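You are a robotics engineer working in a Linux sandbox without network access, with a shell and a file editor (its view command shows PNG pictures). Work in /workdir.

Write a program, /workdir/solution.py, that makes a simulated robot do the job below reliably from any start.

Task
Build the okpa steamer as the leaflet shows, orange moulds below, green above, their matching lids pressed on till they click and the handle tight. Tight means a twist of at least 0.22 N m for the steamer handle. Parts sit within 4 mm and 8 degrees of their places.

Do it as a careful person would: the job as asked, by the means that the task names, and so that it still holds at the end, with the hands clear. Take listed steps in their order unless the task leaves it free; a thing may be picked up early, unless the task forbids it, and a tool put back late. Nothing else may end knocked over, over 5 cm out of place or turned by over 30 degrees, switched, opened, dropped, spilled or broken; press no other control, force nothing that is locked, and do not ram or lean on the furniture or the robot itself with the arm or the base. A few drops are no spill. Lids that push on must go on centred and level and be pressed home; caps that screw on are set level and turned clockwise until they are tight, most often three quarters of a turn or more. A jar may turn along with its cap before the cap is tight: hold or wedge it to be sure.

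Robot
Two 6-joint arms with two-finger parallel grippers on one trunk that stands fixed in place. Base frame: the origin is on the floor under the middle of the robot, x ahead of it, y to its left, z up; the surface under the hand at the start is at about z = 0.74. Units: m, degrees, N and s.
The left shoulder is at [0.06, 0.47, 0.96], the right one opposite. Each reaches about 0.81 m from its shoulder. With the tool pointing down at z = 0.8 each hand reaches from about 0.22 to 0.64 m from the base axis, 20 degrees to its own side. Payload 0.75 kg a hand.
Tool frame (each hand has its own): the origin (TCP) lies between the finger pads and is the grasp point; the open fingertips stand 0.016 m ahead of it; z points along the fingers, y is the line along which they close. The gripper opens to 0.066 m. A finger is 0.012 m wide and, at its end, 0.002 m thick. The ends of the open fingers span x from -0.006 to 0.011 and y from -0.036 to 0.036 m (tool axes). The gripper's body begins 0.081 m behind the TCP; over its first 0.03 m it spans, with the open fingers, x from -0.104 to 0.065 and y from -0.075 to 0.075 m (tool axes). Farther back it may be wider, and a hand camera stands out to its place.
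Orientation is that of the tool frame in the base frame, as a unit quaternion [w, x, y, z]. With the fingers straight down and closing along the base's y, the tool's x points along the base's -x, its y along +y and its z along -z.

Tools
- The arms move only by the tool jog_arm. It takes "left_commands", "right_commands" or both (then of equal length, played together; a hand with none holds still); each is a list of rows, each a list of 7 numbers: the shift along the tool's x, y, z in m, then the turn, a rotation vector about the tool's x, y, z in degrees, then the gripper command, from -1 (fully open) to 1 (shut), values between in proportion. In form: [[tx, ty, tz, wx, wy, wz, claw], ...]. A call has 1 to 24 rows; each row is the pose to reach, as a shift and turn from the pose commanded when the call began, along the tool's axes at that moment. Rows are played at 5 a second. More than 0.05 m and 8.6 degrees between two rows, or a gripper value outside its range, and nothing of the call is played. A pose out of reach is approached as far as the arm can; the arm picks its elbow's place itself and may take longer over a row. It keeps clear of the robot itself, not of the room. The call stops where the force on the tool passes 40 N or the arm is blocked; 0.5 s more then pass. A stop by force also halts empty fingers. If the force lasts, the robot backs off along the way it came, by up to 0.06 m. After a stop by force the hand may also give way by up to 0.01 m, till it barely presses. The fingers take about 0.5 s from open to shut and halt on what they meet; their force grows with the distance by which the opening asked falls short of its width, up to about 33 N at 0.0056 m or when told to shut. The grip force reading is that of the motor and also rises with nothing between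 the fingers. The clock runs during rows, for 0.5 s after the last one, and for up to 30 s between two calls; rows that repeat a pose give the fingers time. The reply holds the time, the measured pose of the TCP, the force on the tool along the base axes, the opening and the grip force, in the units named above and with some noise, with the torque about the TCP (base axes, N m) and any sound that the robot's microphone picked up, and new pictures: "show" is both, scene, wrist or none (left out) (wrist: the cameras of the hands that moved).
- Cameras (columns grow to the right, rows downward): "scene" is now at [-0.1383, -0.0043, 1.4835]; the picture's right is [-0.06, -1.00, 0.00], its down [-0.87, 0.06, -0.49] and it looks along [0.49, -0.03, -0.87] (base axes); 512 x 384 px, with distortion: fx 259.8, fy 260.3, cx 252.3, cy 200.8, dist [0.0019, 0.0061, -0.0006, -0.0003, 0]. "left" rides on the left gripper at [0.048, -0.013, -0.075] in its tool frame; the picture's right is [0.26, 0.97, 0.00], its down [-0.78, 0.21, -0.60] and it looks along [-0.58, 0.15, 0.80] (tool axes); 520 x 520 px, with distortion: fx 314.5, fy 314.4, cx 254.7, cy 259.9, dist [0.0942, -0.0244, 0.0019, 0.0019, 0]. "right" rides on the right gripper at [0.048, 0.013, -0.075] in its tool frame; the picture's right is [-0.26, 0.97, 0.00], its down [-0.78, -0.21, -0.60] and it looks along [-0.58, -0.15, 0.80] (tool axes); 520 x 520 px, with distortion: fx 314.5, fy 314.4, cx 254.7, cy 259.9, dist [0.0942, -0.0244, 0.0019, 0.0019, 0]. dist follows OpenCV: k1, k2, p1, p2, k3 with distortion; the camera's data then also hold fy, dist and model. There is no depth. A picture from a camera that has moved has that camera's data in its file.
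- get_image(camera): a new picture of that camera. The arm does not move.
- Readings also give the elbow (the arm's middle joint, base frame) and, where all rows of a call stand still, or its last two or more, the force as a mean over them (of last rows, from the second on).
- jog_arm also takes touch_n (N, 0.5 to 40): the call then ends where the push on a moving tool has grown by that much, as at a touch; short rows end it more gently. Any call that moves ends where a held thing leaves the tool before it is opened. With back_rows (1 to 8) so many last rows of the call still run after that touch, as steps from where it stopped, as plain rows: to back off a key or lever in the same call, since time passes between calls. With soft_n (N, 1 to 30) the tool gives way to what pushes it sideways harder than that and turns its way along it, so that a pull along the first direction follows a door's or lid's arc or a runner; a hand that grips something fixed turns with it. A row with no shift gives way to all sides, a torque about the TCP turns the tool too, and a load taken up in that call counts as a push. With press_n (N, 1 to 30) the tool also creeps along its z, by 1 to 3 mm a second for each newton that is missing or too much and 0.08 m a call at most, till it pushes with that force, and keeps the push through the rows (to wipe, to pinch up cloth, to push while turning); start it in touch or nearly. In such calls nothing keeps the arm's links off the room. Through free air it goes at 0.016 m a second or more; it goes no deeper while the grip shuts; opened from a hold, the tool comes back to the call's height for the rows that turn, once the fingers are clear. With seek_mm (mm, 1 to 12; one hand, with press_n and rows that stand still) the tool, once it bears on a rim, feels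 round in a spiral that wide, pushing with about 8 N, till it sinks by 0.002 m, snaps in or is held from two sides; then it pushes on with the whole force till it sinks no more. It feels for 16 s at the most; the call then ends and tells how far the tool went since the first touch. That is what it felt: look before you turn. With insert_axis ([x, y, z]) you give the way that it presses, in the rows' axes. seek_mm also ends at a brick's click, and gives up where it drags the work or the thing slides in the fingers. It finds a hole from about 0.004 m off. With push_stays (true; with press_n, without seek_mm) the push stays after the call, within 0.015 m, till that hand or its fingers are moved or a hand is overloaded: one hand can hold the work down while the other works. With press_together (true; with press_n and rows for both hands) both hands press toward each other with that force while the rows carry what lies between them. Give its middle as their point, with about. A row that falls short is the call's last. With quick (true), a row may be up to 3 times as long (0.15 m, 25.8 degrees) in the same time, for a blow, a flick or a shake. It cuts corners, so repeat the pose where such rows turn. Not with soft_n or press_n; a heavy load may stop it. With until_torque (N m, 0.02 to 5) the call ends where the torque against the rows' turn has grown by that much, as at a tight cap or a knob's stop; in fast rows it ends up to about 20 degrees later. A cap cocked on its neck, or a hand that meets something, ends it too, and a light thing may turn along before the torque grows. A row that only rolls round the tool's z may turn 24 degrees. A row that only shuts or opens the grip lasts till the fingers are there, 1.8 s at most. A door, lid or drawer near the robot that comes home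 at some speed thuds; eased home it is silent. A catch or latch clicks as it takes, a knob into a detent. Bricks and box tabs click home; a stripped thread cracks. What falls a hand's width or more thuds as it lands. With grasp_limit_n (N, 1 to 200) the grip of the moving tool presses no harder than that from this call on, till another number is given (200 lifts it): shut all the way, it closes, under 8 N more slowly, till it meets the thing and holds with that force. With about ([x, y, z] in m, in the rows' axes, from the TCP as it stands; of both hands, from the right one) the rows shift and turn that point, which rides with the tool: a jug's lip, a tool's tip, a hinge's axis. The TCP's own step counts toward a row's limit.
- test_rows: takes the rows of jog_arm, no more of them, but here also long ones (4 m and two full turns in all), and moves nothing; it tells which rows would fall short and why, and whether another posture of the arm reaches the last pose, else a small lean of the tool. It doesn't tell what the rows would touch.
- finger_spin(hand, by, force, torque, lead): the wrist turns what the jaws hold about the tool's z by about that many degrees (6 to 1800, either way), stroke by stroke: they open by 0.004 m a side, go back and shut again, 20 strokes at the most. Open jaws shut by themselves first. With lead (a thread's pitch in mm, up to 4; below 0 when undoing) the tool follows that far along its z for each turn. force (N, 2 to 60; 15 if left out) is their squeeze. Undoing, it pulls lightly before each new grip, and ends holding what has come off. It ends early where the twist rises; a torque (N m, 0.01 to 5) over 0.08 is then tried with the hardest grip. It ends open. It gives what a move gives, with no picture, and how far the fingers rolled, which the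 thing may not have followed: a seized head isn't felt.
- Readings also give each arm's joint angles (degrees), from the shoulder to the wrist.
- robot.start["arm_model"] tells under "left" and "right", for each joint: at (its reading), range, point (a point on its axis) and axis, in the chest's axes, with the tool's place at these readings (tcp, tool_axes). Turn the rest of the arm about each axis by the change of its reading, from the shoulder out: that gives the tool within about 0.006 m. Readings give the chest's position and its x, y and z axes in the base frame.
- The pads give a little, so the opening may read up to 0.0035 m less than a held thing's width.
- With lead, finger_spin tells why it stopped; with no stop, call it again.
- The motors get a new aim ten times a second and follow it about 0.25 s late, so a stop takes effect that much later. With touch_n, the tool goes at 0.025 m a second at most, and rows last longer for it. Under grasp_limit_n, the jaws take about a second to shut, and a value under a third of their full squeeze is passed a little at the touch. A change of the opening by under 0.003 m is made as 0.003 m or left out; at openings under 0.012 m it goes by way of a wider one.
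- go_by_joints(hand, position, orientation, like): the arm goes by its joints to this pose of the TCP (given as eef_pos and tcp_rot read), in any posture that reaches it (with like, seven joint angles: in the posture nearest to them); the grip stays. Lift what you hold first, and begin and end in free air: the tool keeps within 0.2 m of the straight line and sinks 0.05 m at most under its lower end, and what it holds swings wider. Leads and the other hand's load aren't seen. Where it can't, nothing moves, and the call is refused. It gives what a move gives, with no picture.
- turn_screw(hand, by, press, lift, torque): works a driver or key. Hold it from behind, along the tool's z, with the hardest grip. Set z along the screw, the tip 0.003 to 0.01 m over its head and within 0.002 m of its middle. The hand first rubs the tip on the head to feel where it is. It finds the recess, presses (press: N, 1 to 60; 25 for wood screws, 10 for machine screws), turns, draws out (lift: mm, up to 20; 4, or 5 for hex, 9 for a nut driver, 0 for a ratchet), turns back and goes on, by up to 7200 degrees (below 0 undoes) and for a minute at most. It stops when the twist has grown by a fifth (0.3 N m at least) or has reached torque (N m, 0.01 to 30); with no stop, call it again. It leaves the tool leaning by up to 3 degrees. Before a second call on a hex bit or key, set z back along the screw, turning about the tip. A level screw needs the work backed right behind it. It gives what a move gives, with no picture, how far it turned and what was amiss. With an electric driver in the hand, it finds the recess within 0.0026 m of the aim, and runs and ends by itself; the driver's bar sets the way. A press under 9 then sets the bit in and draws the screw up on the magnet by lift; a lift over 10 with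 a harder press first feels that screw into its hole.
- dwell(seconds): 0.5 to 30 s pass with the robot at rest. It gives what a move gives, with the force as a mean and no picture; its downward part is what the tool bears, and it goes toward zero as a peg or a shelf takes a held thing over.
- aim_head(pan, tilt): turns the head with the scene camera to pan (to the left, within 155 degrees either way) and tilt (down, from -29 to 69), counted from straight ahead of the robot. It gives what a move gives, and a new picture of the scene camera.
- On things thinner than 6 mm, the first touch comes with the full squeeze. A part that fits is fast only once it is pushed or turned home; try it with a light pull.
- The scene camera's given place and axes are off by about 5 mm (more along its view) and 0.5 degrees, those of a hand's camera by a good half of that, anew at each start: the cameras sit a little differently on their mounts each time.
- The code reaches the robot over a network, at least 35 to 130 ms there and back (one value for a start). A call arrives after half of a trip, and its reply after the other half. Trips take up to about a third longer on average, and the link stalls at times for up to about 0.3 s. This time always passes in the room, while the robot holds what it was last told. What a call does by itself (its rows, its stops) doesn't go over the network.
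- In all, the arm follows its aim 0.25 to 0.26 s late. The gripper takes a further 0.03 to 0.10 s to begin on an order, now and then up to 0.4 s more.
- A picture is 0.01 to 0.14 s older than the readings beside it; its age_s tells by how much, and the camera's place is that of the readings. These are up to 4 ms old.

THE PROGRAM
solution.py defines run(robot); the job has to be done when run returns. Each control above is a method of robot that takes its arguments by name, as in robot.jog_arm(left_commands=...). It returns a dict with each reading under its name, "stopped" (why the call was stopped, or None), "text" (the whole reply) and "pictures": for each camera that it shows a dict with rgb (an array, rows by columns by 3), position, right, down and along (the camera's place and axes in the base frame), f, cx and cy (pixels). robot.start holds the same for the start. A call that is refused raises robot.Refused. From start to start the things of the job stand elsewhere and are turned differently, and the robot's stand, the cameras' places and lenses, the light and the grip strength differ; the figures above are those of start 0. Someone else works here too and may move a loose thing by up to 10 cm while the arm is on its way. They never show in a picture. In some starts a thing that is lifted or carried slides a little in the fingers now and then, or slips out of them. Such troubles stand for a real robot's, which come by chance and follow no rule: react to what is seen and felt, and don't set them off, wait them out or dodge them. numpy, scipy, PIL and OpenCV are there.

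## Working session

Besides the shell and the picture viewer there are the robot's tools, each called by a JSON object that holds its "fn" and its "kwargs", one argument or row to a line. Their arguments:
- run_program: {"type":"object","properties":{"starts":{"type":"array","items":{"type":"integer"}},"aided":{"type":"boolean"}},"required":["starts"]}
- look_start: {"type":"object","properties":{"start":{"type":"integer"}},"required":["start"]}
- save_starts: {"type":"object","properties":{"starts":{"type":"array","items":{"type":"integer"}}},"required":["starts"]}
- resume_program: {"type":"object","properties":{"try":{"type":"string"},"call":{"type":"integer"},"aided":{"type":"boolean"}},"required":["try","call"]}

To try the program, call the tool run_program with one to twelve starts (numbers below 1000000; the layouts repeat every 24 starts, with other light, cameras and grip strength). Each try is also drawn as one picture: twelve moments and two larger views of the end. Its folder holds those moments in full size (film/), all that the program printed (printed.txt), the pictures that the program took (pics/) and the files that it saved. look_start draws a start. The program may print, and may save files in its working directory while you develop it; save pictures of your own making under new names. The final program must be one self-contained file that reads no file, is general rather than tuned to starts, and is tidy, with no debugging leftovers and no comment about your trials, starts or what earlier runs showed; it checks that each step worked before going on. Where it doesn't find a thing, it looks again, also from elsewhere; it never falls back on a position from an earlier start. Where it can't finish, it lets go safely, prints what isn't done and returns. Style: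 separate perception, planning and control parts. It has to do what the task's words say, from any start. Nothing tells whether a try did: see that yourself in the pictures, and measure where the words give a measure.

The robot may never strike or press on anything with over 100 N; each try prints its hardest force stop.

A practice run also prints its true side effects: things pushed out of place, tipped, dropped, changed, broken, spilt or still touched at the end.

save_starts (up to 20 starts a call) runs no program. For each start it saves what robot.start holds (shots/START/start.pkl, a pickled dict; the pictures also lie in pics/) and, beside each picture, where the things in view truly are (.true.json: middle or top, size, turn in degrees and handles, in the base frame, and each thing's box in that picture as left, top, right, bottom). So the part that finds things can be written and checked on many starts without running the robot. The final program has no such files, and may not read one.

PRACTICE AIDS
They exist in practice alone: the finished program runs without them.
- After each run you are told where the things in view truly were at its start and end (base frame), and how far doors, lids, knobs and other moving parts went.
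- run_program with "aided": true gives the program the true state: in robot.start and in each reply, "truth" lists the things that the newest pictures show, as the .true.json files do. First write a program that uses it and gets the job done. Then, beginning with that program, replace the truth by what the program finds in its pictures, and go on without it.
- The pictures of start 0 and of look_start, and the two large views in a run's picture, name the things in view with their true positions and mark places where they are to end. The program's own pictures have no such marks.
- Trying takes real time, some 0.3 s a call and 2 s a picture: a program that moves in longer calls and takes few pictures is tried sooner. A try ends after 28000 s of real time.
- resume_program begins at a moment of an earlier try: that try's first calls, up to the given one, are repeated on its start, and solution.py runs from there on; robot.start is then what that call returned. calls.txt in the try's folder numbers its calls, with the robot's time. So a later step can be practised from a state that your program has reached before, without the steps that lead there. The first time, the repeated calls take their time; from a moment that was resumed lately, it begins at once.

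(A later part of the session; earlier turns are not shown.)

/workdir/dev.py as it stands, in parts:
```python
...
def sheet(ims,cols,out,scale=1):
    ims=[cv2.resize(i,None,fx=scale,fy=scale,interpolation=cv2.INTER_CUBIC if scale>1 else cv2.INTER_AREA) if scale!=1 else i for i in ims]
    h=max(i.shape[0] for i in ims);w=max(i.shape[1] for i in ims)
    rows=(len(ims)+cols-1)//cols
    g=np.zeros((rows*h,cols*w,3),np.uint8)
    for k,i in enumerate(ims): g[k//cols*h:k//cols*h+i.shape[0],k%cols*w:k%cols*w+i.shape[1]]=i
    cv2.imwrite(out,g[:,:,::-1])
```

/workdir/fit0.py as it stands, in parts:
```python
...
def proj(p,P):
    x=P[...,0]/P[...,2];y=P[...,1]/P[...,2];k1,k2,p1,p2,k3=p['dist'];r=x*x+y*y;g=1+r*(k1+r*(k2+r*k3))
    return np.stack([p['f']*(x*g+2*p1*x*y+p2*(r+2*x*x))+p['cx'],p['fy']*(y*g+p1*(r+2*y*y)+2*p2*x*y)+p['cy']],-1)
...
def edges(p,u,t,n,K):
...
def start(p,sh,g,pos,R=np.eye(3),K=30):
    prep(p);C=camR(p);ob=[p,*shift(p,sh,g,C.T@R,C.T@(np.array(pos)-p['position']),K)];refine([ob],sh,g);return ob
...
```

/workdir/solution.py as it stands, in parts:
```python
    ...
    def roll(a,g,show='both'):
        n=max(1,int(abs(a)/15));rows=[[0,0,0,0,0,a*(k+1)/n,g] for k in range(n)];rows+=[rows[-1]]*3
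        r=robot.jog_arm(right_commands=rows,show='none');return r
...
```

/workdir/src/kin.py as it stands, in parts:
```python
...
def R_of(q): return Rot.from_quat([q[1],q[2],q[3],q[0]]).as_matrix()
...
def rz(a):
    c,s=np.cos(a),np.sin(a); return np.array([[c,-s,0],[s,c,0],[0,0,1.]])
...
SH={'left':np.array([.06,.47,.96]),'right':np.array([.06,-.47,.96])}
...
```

{"fn": "run_program", "kwargs": {
  "starts": [40]
}}

```text
start 40: the program ran to its end; ended at 37 s after 29 calls; force stops 0; side effects: none; picture: runs/009_start40/film.png
truly, at the start (base frame, m): steamer foot middle [0.502, -0.03, 0.815], turned -138.0 degrees; steamer tier middle [0.482, 0.39, 0.761], turned 119.0 degrees; orange mould middle [0.288, 0.463, 0.764], turned -57.0 degrees; orange mould middle [0.305, 0.338, 0.773], turned -14.0 degrees; orange mould middle [0.283, -0.12, 0.764], turned -59.0 degrees; steamer tier middle [0.579, -0.425, 0.761], turned 160.0 degrees; green mould middle [0.393, -0.41, 0.773], turned 50.0 degrees; green mould middle [0.364, -0.53, 0.764], turned 23.0 degrees; green mould middle [0.291, -0.228, 0.773], turned -179.0 degrees; spacer tube middle [0.38, 0.143, 0.774], turned -123.0 degrees; orange lid middle [0.593, 0.153, 0.761], turned 66.0 degrees; orange lid middle [0.329, -0.022, 0.752], turned 3.0 degrees; orange lid middle [0.3, 0.125, 0.761], turned 122.0 degrees; green lid middle [0.565, -0.208, 0.761], turned 0.0 degrees; green lid middle [0.41, -0.218, 0.761], turned 107.0 degrees; green lid middle [0.692, -0.18, 0.752], turned 87.0 degrees
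truly, at the end (base frame, m): steamer foot middle [0.502, -0.03, 0.815], turned -138.0 degrees; steamer tier middle [0.482, 0.39, 0.761], turned 119.0 degrees; orange mould middle [0.288, 0.463, 0.764], turned -57.0 degrees; orange mould middle [0.305, 0.338, 0.773], turned -14.0 degrees; orange mould middle [0.283, -0.12, 0.764], turned -59.0 degrees; steamer tier middle [0.579, -0.425, 0.761], turned 160.0 degrees; green mould middle [0.393, -0.41, 0.773], turned 50.0 degrees; green mould middle [0.364, -0.53, 0.764], turned 23.0 degrees; green mould middle [0.291, -0.228, 0.773], turned -179.0 degrees; spacer tube middle [0.38, 0.143, 0.774], turned -123.0 degrees; orange lid middle [0.593, 0.153, 0.761], turned 66.0 degrees; orange lid middle [0.329, -0.022, 0.752], turned 3.0 degrees; orange lid middle [0.3, 0.125, 0.761], turned 122.0 degrees; green lid middle [0.565, -0.208, 0.761], turned 0.0 degrees; green lid middle [0.41, -0.218, 0.761], turned 107.0 degrees; green lid middle [0.692, -0.18, 0.752], turned 87.0 degrees
-1 0.0661 0.0658 0.1
-0.7 0.056 0.0557 0.1
-0.3 0.0431 0.0428 0.1
0.1 0.03 0.0297 0.1
0.5 0.016 0.0168 0.0
1 0.0 0.0 26.1
```

```bash
cd /workdir; python3 -c "
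from dev import *
L=pickle.load(open('runs/009_start40/grip.pkl','rb'))
g=lambda i:(255*(i/255.)**0.5).astype(np.uint8)[::-1,::-1]
sheet([g(l[2]['rgb']) for l in L[:9]]+[g(L[k][1]['pictures']['left']['rgb']) for k in (9,12,14)],4,'tmp/a.png')
"
```

```text
(no output)
```

View /workdir/tmp/a.png

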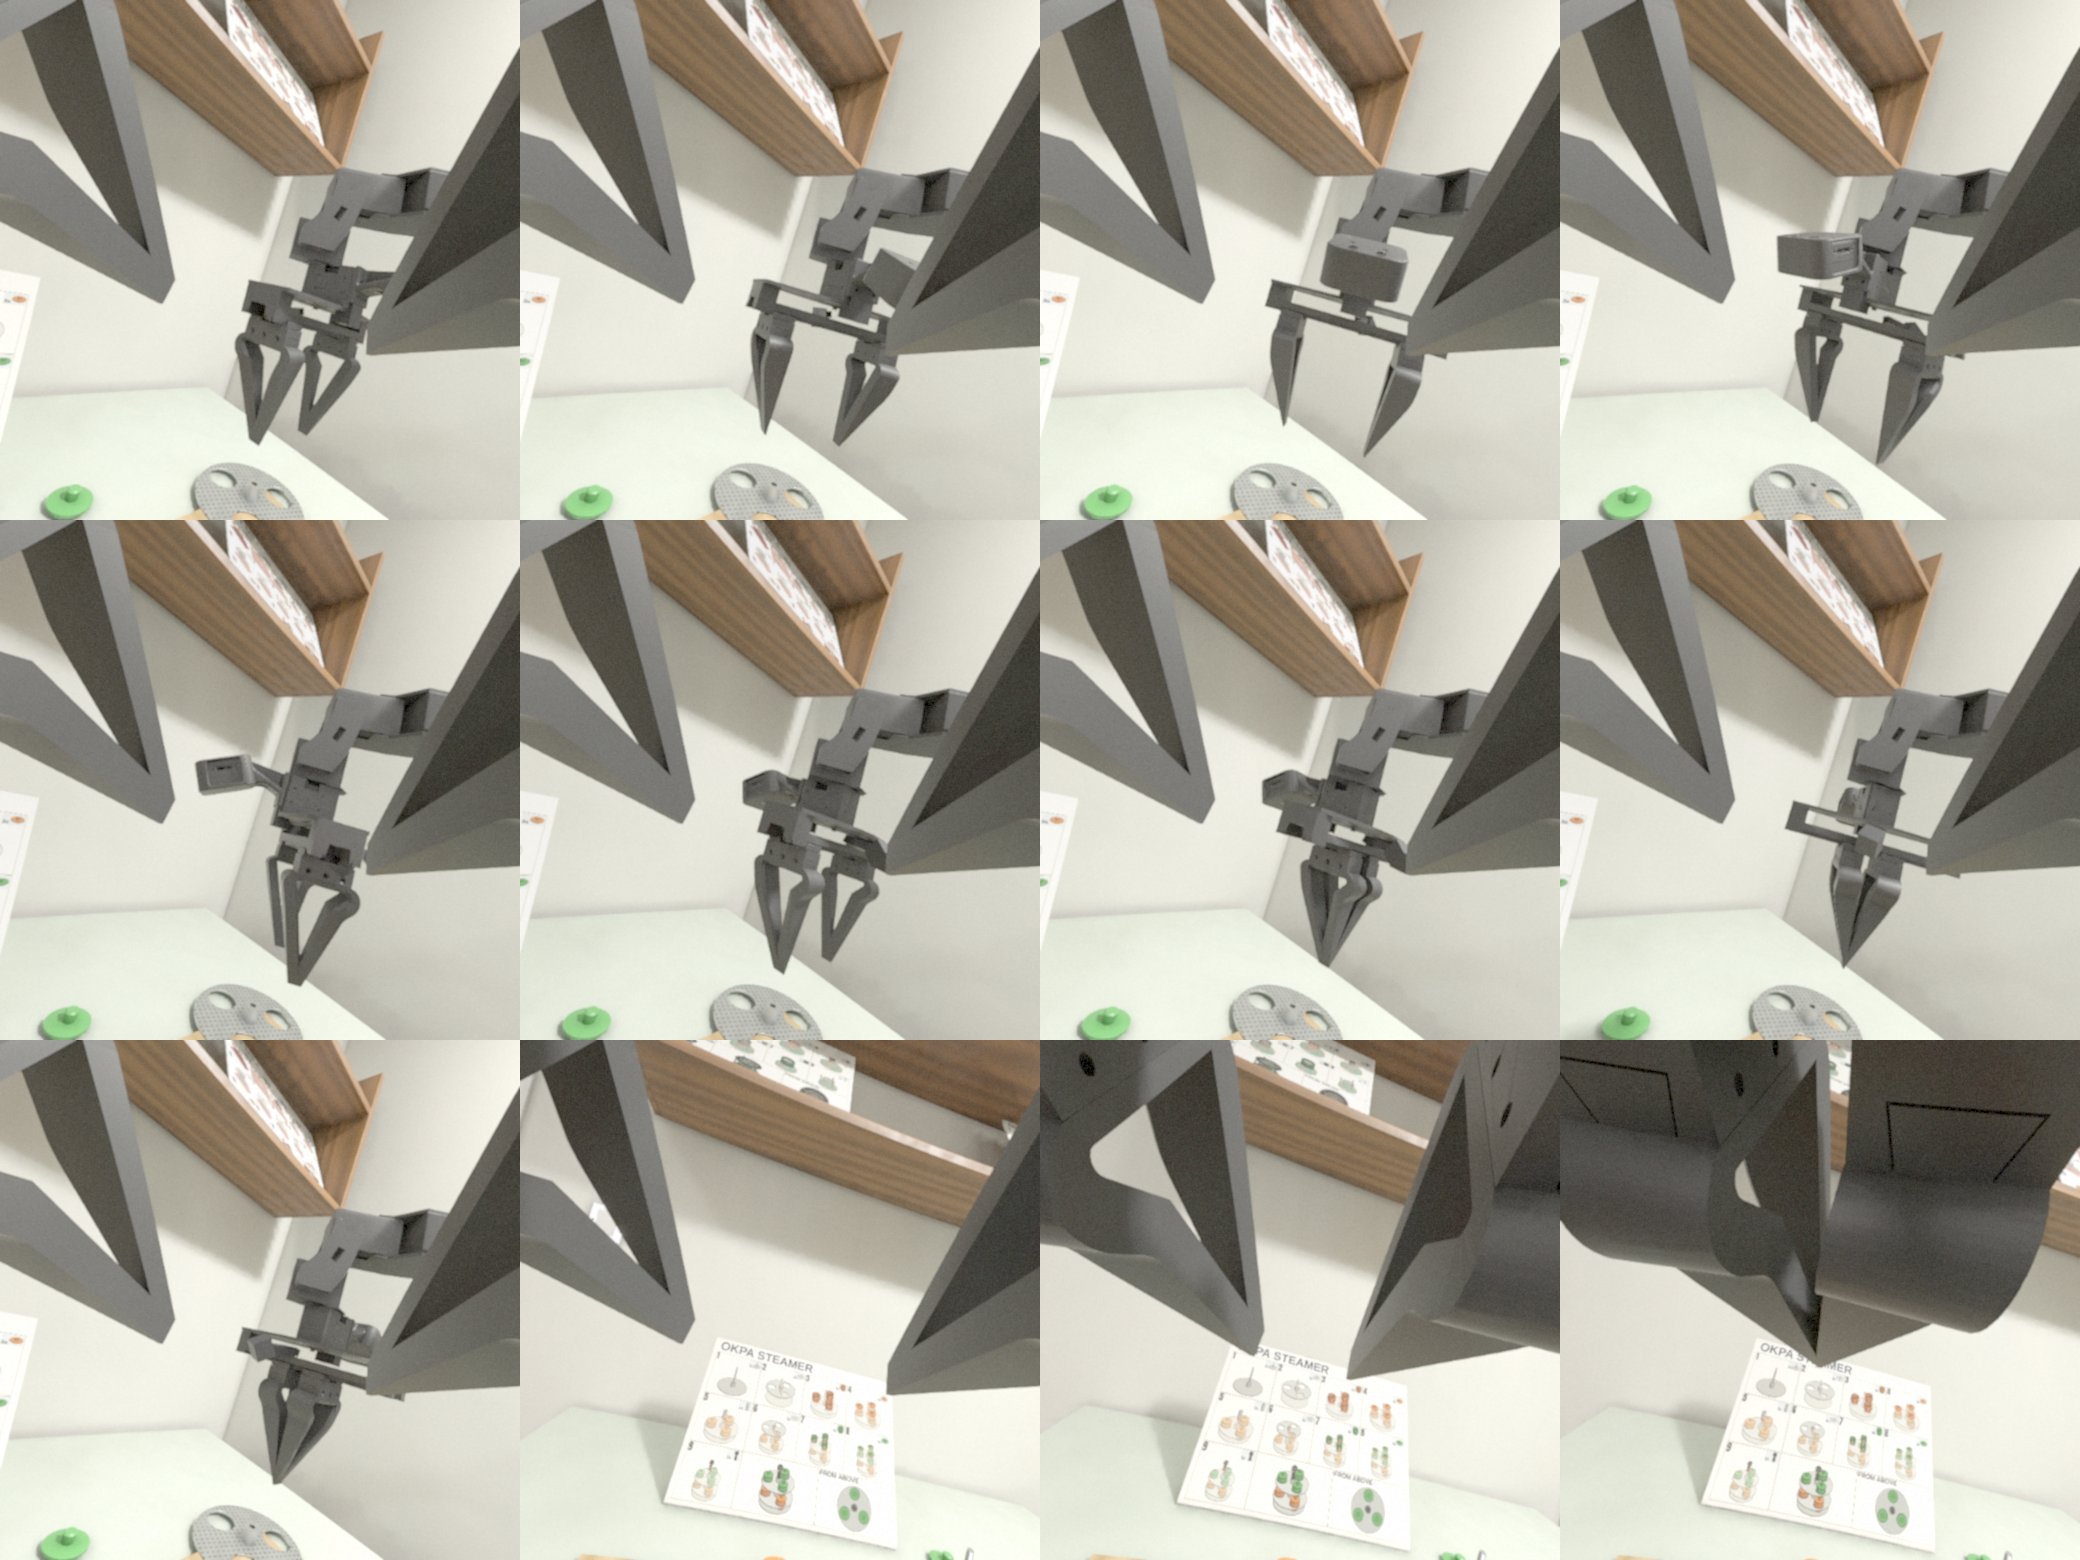

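```bash
cd /workdir; cat > g1.py <<'EOF'
from fit0 import *
np.set_printoptions(precision=1,suppress=True,linewidth=200)
L=pickle.load(open('runs/009_start40/grip.pkl','rb'))
MP={'left':np.array([48.2,-12.8,-74.6])*1e-3,'right':np.array([48.2,12.8,-74.6])*1e-3}
MR={'left':Rot.from_rotvec([-31.11,-24.0,72.5],degrees=True).as_matrix(),'right':Rot.from_rotvec([-25.64,-33.38,100.87],degrees=True).as_matrix()}
# other-camera views: find the tips (lowest dark points) and solve for the left camera pose error
V=[]
for _,r,p in L[:9]:
    g=p['rgb'].astype(float).mean(2);V.append((r,p,g))
clicks={0:[(258,443),(304,434)],1:[(246,433),(319,444)],2:[(245,425),(326,457)],3:[(255,421),(322,464)],4:[(280,426),(296,465)],5:[(261,452),(308,440)],6:[(285,445)],7:[(284,447)],8:[(237,443)]}
clicks={0:[(258,443),(304,434)],1:[(246,433),(319,444)],2:[(245,425),(326,457)],3:[(255,421),(322,464)],4:[(280,426),(296,465)],5:[(261,452),(308,440)],6:[(285,445)],7:[(284,447)],8:[(277,443)]}
def campose(k,x):
    r,p,g=V[k];Rl=R_of(r['left_tcp_rot']);Rr=R_of(r['right_tcp_rot'])
    c=np.array(r['left_eef_pos'])+Rl@MP['left']+x[:3]*1e-3;C=Rot.from_rotvec(x[3:6]*.0175).as_matrix()@Rl@MR['left']
    Rr=Rr@rz(x[6]*.0175)
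    return Rr.T@C,Rr.T@(c-r['right_eef_pos'])
def res(x):
    o=[]
    for k,cs in clicks.items():
        C,c=campose(k,x);w=V[k][0]['right_grip_width']/2+.001
        u=519-proj(V[k][1],(np.array([[x[7]*1e-3,w,.016],[x[7]*1e-3,-w,.016]])-c)@C)
        for q in cs: d=u-q;o+=list(d[np.argmin((d**2).sum(1))])
    return np.r_[o,x[:3]/8,x[3:7]/3,x[7]/5]
s=least_squares(res,np.zeros(8),loss='soft_l1');x=s.x;print(x,s.fun[:-8])
xs=np.arange(-125,85,1.)*1e-3;ys=np.arange(-90,91,1.)*1e-3;zs=np.arange(-150,25,1.)*1e-3
G=np.stack(np.meshgrid(xs,ys,zs,indexing='ij'),-1).astype(np.float32);out=np.zeros(G.shape[:3],int)
ims=[]
for k in range(9):
    C,c=campose(k,x);r,p,g=V[k]
    im=cv2.resize((255*(p['rgb']/255.)**0.5).astype(np.uint8)[::-1,::-1][220:480,170:430],None,fx=2.5,fy=2.5,interpolation=cv2.INTER_CUBIC)
    def line(a,b,col):
        u=(519-proj(p,(np.array([a,b])*1e-3-c)@C)-[170,220]+.5)*2.5;cv2.line(im,tuple(u[0].astype(int)),tuple(u[1].astype(int)),col,1,cv2.LINE_AA)
    def box(x0,x1,y0,y1,z0,z1,col):
        for y in(y0,y1):
            for z in(z0,z1): line((x0,y,z),(x1,y,z),col)
            for xx in(x0,x1): line((xx,y,z0),(xx,y,z1),col)
        for xx in(x0,x1):
            for z in(z0,z1): line((xx,y0,z),(xx,y1,z),col)
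    exec(open('tmp/model.py').read())
    ims.append(im)
sheet([ims[k] for k in(0,2,4,5,7,8)],3,'tmp/a.png')
EOF
cat > tmp/model.py <<'EOF'
box(-18,18,-75,75,-100,-81,(255,0,0))
box(-104,-60,-21,21,-130,-90,(0,160,0))
box(38,62,3,23,-92,-68,(0,0,255))
w=r['right_grip_width']*500
for sg in(1,-1):
    for a,b in(((-2,0,16),(4,0,16)),((4,0,16),(28,0,-55)),((-2,0,16),(-14,0,-60)),((4,2,16),(28,18,-55)),((-2,2,16),(-14,18,-60))):
        line((a[0],sg*(w+a[1]),a[2]),(b[0],sg*(w+b[1]),b[2]),(255,0,255))
EOF
python3 g1.py
```

```text
[ -2.6   9.4 -12.3  -5.5   2.    2.6   0.8   2.8] [-1.1  0.8  0.1 -0.5 -0.4 -0.1 -0.9  0.5  0.9  0.   0.3 -0.7 -0.   0.1  0.1  0.4  0.7  0.6  0.6  1.1 -0.5 -1.1 -1.  -1.   0.3 -0.5 -0.6 -0.8  1.7  1.2]
```

View /workdir/tmp/a.png

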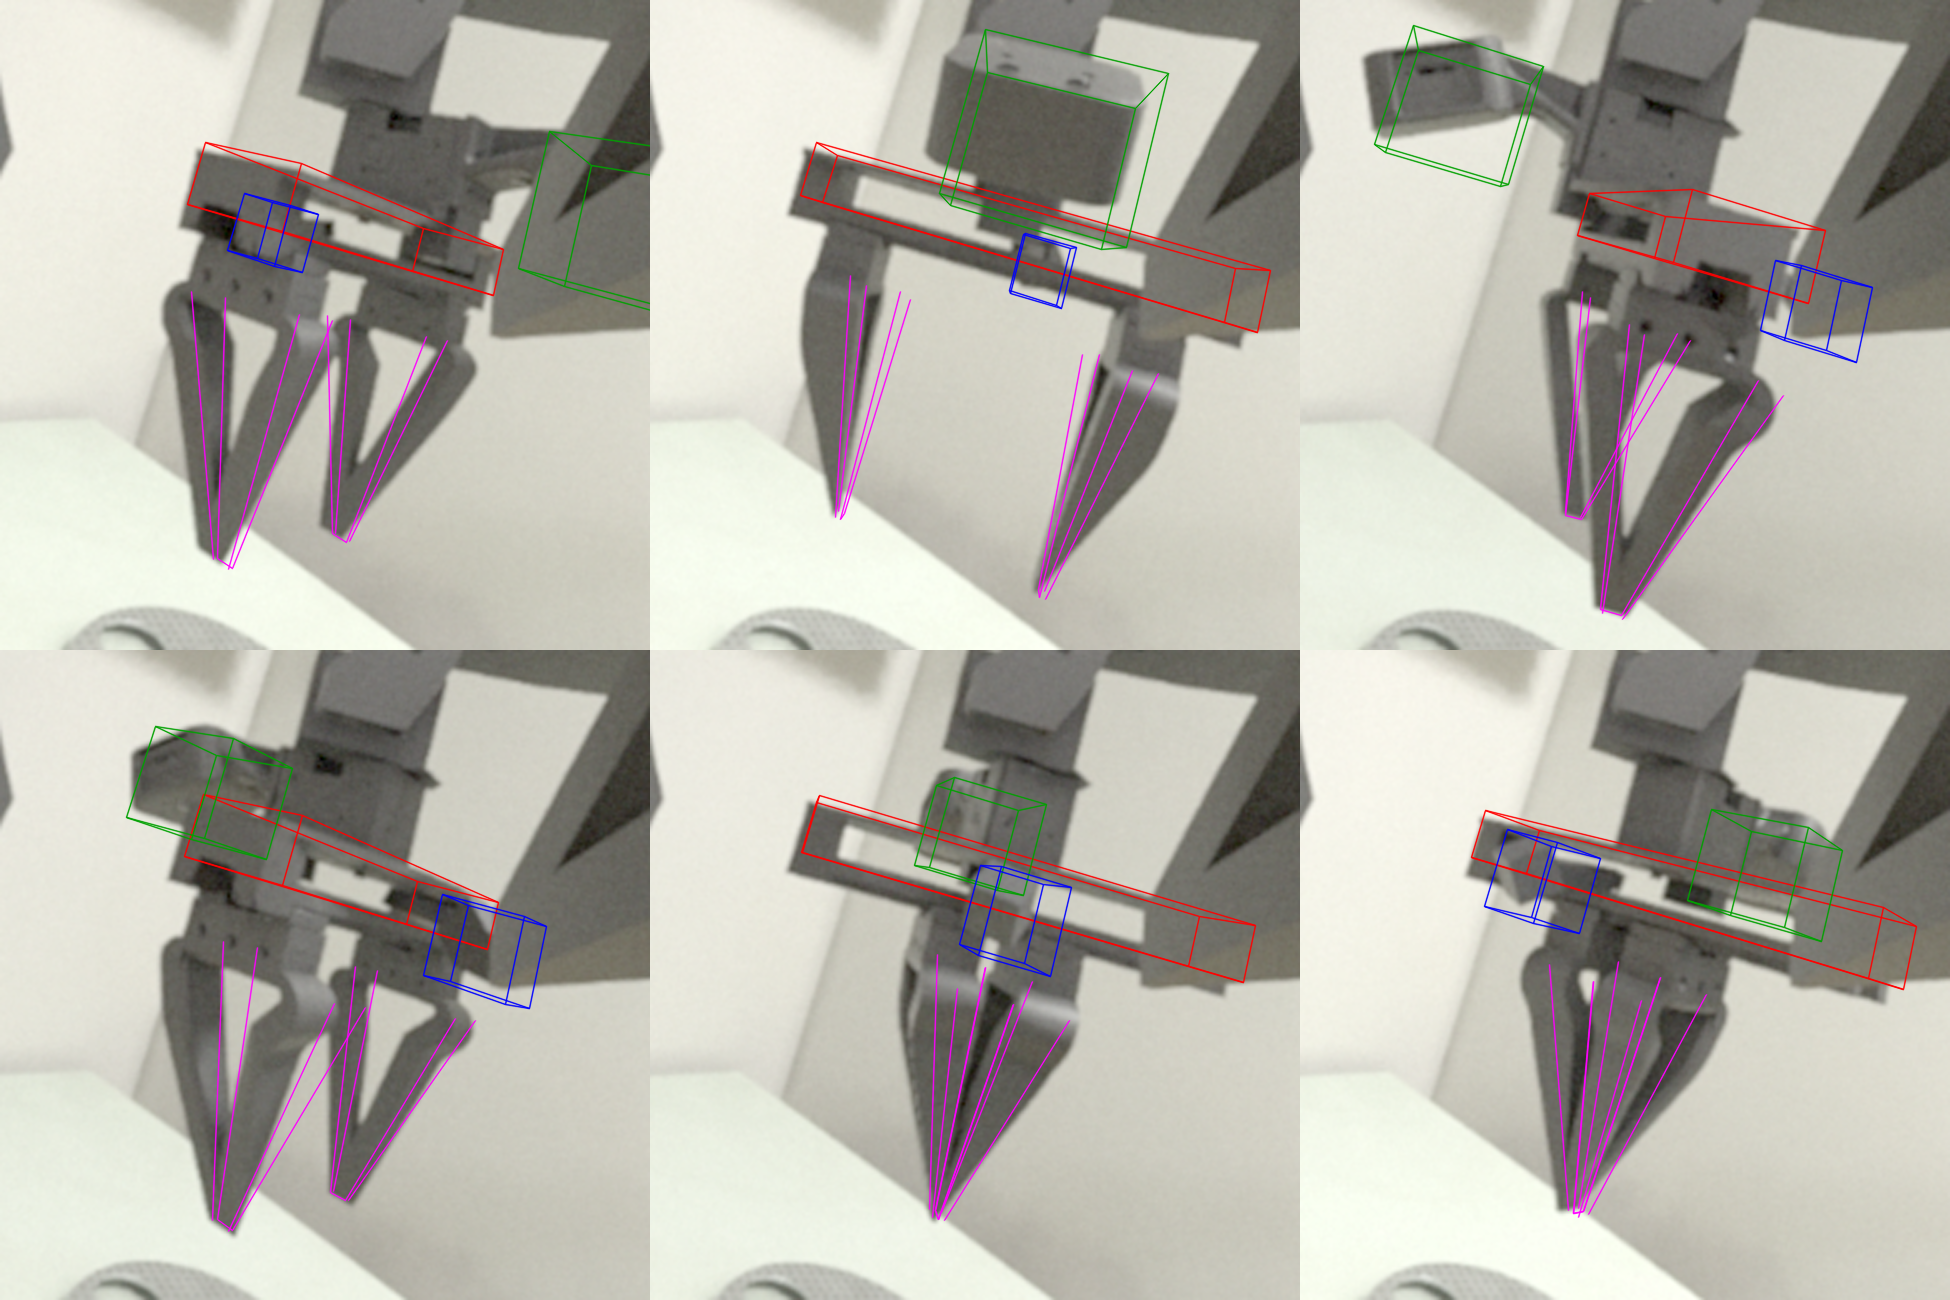

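```bash
cd /workdir; cat > g2.py <<'EOF'
from fit0 import *
np.set_printoptions(precision=2,suppress=True,linewidth=200)
L=pickle.load(open('runs/009_start40/grip.pkl','rb'))
MP={'left':np.array([48.2,-12.8,-74.6])*1e-3,'right':np.array([48.2,12.8,-74.6])*1e-3}
MR={'left':Rot.from_rotvec([-31.11,-24.0,72.5],degrees=True).as_matrix(),'right':Rot.from_rotvec([-25.64,-33.38,100.87],degrees=True).as_matrix()}
def verts(g,w,sg):
    x0,x1,yi,yo,X0,X1,Yi,Yo=g
    V=np.array([[x0,yi,16],[x1,yi,16],[x1,yo,16],[x0,yo,16],[X0,Yi,-45],[X1,Yi,-45],[X1,Yo,-45],[X0,Yo,-45]],float);V[:,1]=sg*(V[:,1]+w*500);return V*1e-3
g=np.array([0,6,0,2,-15,26,2,20.])
views=[(h,0 if h=='left' else 1,L[k][1]['pictures'][h],L[k][1][h+'_grip_width']) for k in range(9,14) for h in SH]
n=2
for i in range(24):
    s=pickle.load(open(f'shots/{i}/start.pkl','rb'))
    for h in SH: views.append((h,n,s['pictures'][h],s[h+'_grip_width']));n+=1
M=np.zeros((n,6))
def cam(h,m): return Rot.from_rotvec(m[3:]*.0175).as_matrix()@MR[h],MP[h]+m[:3]*1e-3
def pts(g,w,S):
    V=np.stack([verts(g,w,1),verts(g,w,-1)]);i=S[:,:3].astype(int);return V[i[:,0],i[:,1]]*(1-S[:,3:])+V[i[:,0],i[:,2]]*S[:,3:]
for v in views: v[2]['im']=cv2.GaussianBlur(v[2]['rgb'].astype(np.float32),(0,0),.6)
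def meas(v,K):
    h,k,p,w=v;C,c=cam(h,M[k]);S=[]
    for f,sg in enumerate((1,-1)):
        P=(verts(g,w,sg)-c)@C;hull=cv2.convexHull((P[:,:2]/P[:,2:]).astype(np.float32),returnPoints=False)[:,0]
        for a,b in zip(hull,np.roll(hull,1)):
            if min(a,b)>3: continue
            S+=[(f,a,b,t) for t in (np.linspace(.3,.7,3) if max(a,b)<4 else (np.linspace(.03,.75,20) if a<4 else 1-np.linspace(.03,.75,20)))]
    S=np.array(S);u=proj(p,(pts(g,w,S)-c)@C);S2=S.copy();S2[:,3]+=.001;t=proj(p,(pts(g,w,S2)-c)@C)-u;t/=np.linalg.norm(t,axis=1)[:,None]
    ok=(u>6).all(1)&(u<513).all(1);S,u,t=S[ok],u[ok],t[ok];nn=np.c_[-t[:,1],t[:,0]]
    s=np.arange(-K-1,K+1.01,.5);m=(u[:,None]+s[None,:,None]*nn[:,None]).astype(np.float32);I=np.log(cv2.remap(p['im'],m[...,0],m[...,1],cv2.INTER_LINEAR,borderMode=cv2.BORDER_REPLICATE).mean(2)+60)
    G=I[:,2:]-I[:,:-2];G*=np.sign(G.sum());j=G.argmax(1);d0=s[1:-1][j]
    d,wt=edges(p,u+d0[:,None]*nn,t,nn,1.5)
    return S,u+(d+d0)[:,None]*nn,nn,wt*(G.max(1)>.05)
for K in(30,24,16,10,6,4,3,3):
    D=[meas(v,K) for v in views]
    def r1(v,d,g,m):
        C,c=cam(v[0],m);return d[3]*((proj(v[2],(pts(g,v[3],d[0])-c)@C)-d[1])*d[2]).sum(1)
    for it in range(3):
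        H=np.zeros((8+6*n,)*2);b=np.zeros(8+6*n)
        for v,d in zip(views,D):
            z=np.r_[g,M[v[1]]];r=r1(v,d,z[:8],z[8:]);J=np.array([(r1(v,d,(z+e)[:8],(z+e)[8:])-r)/1e-3 for e in np.eye(14)*1e-3]).T
            W=(1 if v[1]>1 else 4)/(1+(r/(.15*K))**2);ix=np.r_[0:8,8+6*v[1]:14+6*v[1]];H[np.ix_(ix,ix)]+=J.T@(J*W[:,None]);b[ix]+=J.T@(W*r)
        pr=np.r_[[1/25]*8,np.tile([1/6]*3+[1/.08]*3,n)];H+=np.diag(pr);b[8:]+=pr[8:]*M.ravel()
        x=-np.linalg.solve(H,b);g=g+x[:8];M=M+x[8:].reshape(-1,6)
    print(K,g)
print(M[:2],M[2:].mean(0),M[2:].std(0));print([round(float(np.median(abs(r1(v,d,g,M[v[1]])))),2) for v,d in zip(views,D)]);print(M[2:12])
ims=[]
for v,d in [(views[k],D[k]) for k in (0,7,10,13)]:
    C,c=cam(v[0],M[v[1]]);im=(255*(v[2]['rgb']/255.)**.5).astype(np.uint8)
    for u in proj(v[2],(pts(g,v[3],d[0])-c)@C): cv2.circle(im,(int(u[0]*16),int(u[1]*16)),16,(255,0,255),-1,cv2.LINE_AA,4)
    ims.append(im[::-1,::-1])
sheet(ims,4,'tmp/a.png')
EOF
python3 g2.py
```

```text
30 [ -1.04   8.67  -0.14   1.89 -21.11  21.98   4.86  27.29]
24 [ -1.32   8.69   0.03   1.75 -24.07  20.7    6.54  28.9 ]
16 [ -1.33   8.67   0.05   1.72 -23.63  20.75   6.3   28.61]
10 [ -1.32   8.67   0.04   1.7  -23.2   20.77   6.06  28.55]
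6 [ -1.33   8.67   0.04   1.69 -23.03  20.77   5.98  28.54]
4 [ -1.33   8.66   0.04   1.69 -22.98  20.77   5.95  28.52]
3 [ -1.33   8.66   0.04   1.69 -22.95  20.77   5.94  28.52]
3 [ -1.33   8.66   0.04   1.69 -22.96  20.77   5.94  28.53]
[[ 1.02 -0.01 -2.68 -0.16  0.08  0.03]
 [-3.39 -2.2   3.97  0.21  0.08 -0.13]] [ 0.05  0.3   0.25 -0.04  0.   -0.05] [2.5  2.42 3.15 0.12 0.12 0.15]
[0.08, 0.08, 0.08, 0.1, 0.09, 0.09, 0.09, 0.1, 0.13, 0.15, 0.11, 0.07, 0.08, 0.07, 0.05, 0.07, 0.12, 0.05, 0.09, 0.06, 0.09, 0.06, 0.08, 0.05, 0.09, 0.07, 0.09, 0.06, 0.08, 0.07, 0.07, 0.07, 0.06, 0.07, 0.07, 0.08, 0.06, 0.06, 0.08, 0.09, 0.07, 0.07, 0.05, 0.08, 0.07, 0.05, 0.05, 0.07, 0.07, 0.07, 0.09, 0.1, 0.09, 0.1, 0.09, 0.07, 0.08, 0.06]
[[ 1.78  3.82  0.39 -0.29  0.18 -0.03]
 [-2.45 -0.17  4.4  -0.19 -0.01  0.01]
 [ 4.82  1.68 -6.99 -0.14  0.15  0.  ]
 [-2.68 -3.63  1.39 -0.04 -0.15  0.21]
 [ 0.48  0.52  1.46 -0.07 -0.11  0.12]
 [ 1.86 -4.18  1.3   0.08 -0.08  0.08]
 [ 2.18 -1.36 -0.88 -0.15  0.3  -0.13]
 [-4.76 -4.41  4.57  0.08  0.13  0.18]
 [-2.02  3.58  2.13 -0.25  0.03 -0.21]
 [-0.79 -5.52  5.6   0.17  0.07 -0.1 ]]
```

View /workdir/tmp/a.png

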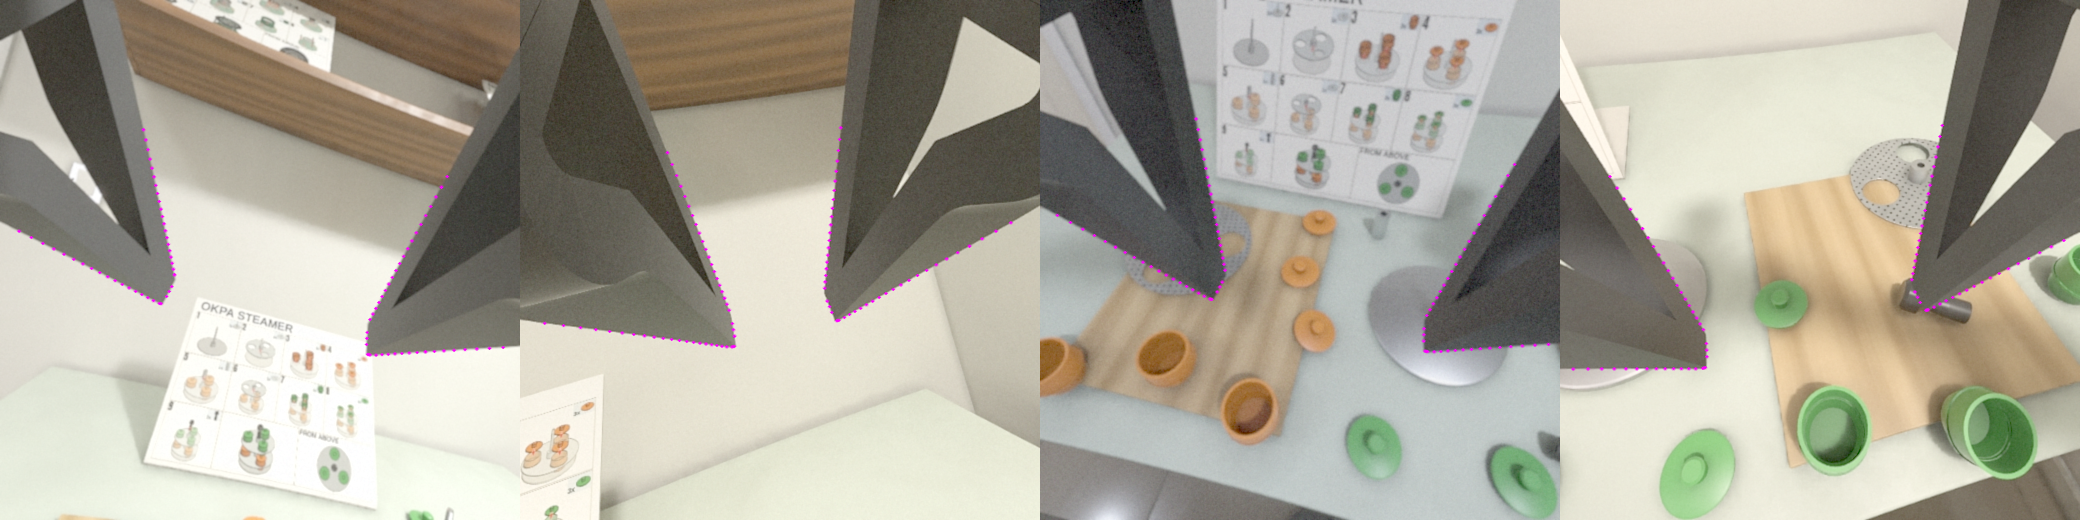

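```bash
cd /workdir && ls -la . src runs && cat src/kin.py
```

```text
.:
total 84
drwxr-xr-x  8 agent agent 4096 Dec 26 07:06 .
drwxr-xr-x 22 root  root  4096 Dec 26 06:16 ..
-rw-r--r--  1 agent agent 1174 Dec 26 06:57 a1.py
-rw-r--r--  1 agent agent  614 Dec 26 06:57 a2.py
-rw-r--r--  1 agent agent 2890 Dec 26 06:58 a3.py
-rw-r--r--  1 agent agent 2654 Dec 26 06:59 a4.py
-rw-r--r--  1 agent agent 2258 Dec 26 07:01 a5.py
-rw-r--r--  1 agent agent 1211 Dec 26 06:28 dev.py
-rw-r--r--  1 agent agent 7636 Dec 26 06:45 fit0.py
-rw-r--r--  1 agent agent 2523 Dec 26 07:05 g1.py
-rw-r--r--  1 agent agent 3395 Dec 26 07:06 g2.py
-rw-r--r--  1 agent agent 1208 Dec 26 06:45 m1.py
drwxr-xr-x  2 agent agent 4096 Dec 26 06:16 pics
drwxr-xr-x 11 agent agent 4096 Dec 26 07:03 runs
drwxr-xr-x 26 agent agent 4096 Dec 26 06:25 shots
-rw-r--r--  1 agent agent 2472 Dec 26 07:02 solution.py
drwxr-xr-x  2 agent agent 4096 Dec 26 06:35 src
drwxr-xr-x  3 agent agent 4096 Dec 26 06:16 start0
drwxr-xr-x  2 agent agent 4096 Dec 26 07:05 tmp

runs:
total 44
drwxr-xr-x 11 agent agent 4096 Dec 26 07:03 .
drwxr-xr-x  8 agent agent 4096 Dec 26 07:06 ..
drwxr-xr-x  3 agent agent 4096 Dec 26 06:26 003_start2
drwxr-xr-x  4 agent agent 4096 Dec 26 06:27 004_start0
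drwxr-xr-x  4 agent agent 4096 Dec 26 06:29 005_start24
drwxr-xr-x  4 agent agent 4096 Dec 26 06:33 006_start24
drwxr-xr-x  4 agent agent 4096 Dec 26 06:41 007_start24
drwxr-xr-x  4 agent agent 4096 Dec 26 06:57 008_start24
drwxr-xr-x  4 agent agent 4096 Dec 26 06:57 008_start30
drwxr-xr-x  4 agent agent 4096 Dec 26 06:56 008_start40
drwxr-xr-x  4 agent agent 4096 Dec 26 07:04 009_start40

src:
total 12
drwxr-xr-x 2 agent agent 4096 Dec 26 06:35 .
drwxr-xr-x 8 agent agent 4096 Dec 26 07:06 ..
-rw-r--r-- 1 agent agent 1432 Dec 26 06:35 kin.py
import numpy as np
from scipy.spatial.transform import Rotation as Rot
def R_of(q): return Rot.from_quat([q[1],q[2],q[3],q[0]]).as_matrix()
def q_of(R):
    x,y,z,w=Rot.from_matrix(R).as_quat(); return [float(w),float(x),float(y),float(z)]
def rz(a):
    c,s=np.cos(a),np.sin(a); return np.array([[c,-s,0],[s,c,0],[0,0,1.]])
def ry(a):
    c,s=np.cos(a),np.sin(a); return np.array([[c,0,s],[0,1.,0],[-s,0,c]])
def rx(a):
    c,s=np.cos(a),np.sin(a); return np.array([[1.,0,0],[0,c,-s],[0,s,c]])
DOWN=np.diag([-1.,1,-1])
SH={'left':np.array([.06,.47,.96]),'right':np.array([.06,-.47,.96])}
L1=np.hypot(.3,.06);A1=np.arctan2(.06,.3);L2=.3;L3=.2
def fk(h,q):
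    R=rz(q[0])@ry(q[1]); e=SH[h]+R@[.06,0,.3]
    R=R@ry(q[2]); w=e+R@[0,0,L2]
    R=R@rz(q[3])@ry(q[4])@rz(q[5])
    return w+L3*R[:,2],R
def ik(h,p,R):
    v=p-L3*R[:,2]-SH[h]; d=np.linalg.norm(v)
    c=(d*d-L1*L1-L2*L2)/(2*L1*L2)
    if abs(c)>1: return None
    b=np.arccos(c); q0=np.arctan2(v[1],v[0])
    q1=np.arctan2(np.hypot(v[0],v[1]),v[2])-np.arctan2(L2*np.sin(b),L1+L2*np.cos(b))-A1
    q2=b+A1
    M=(rz(q0)@ry(q1+q2)).T@R
    q4=np.arccos(np.clip(M[2,2],-1,1)); q3=np.arctan2(M[1,2],M[0,2]); q5=np.arctan2(M[2,1],-M[2,0])
    return np.array([q0,q1,q2,q3,q4,q5])
def joints(h,r):
    a=np.radians(r[h+'_joint angles'])[[0,1,3,4,5,6]]
    return a*([-1,1,1,-1,1,-1] if h=='left' else 1)
def lean(yaw,pitch): return rz(np.radians(yaw))@ry(-np.radians(pitch))@DOWN
```

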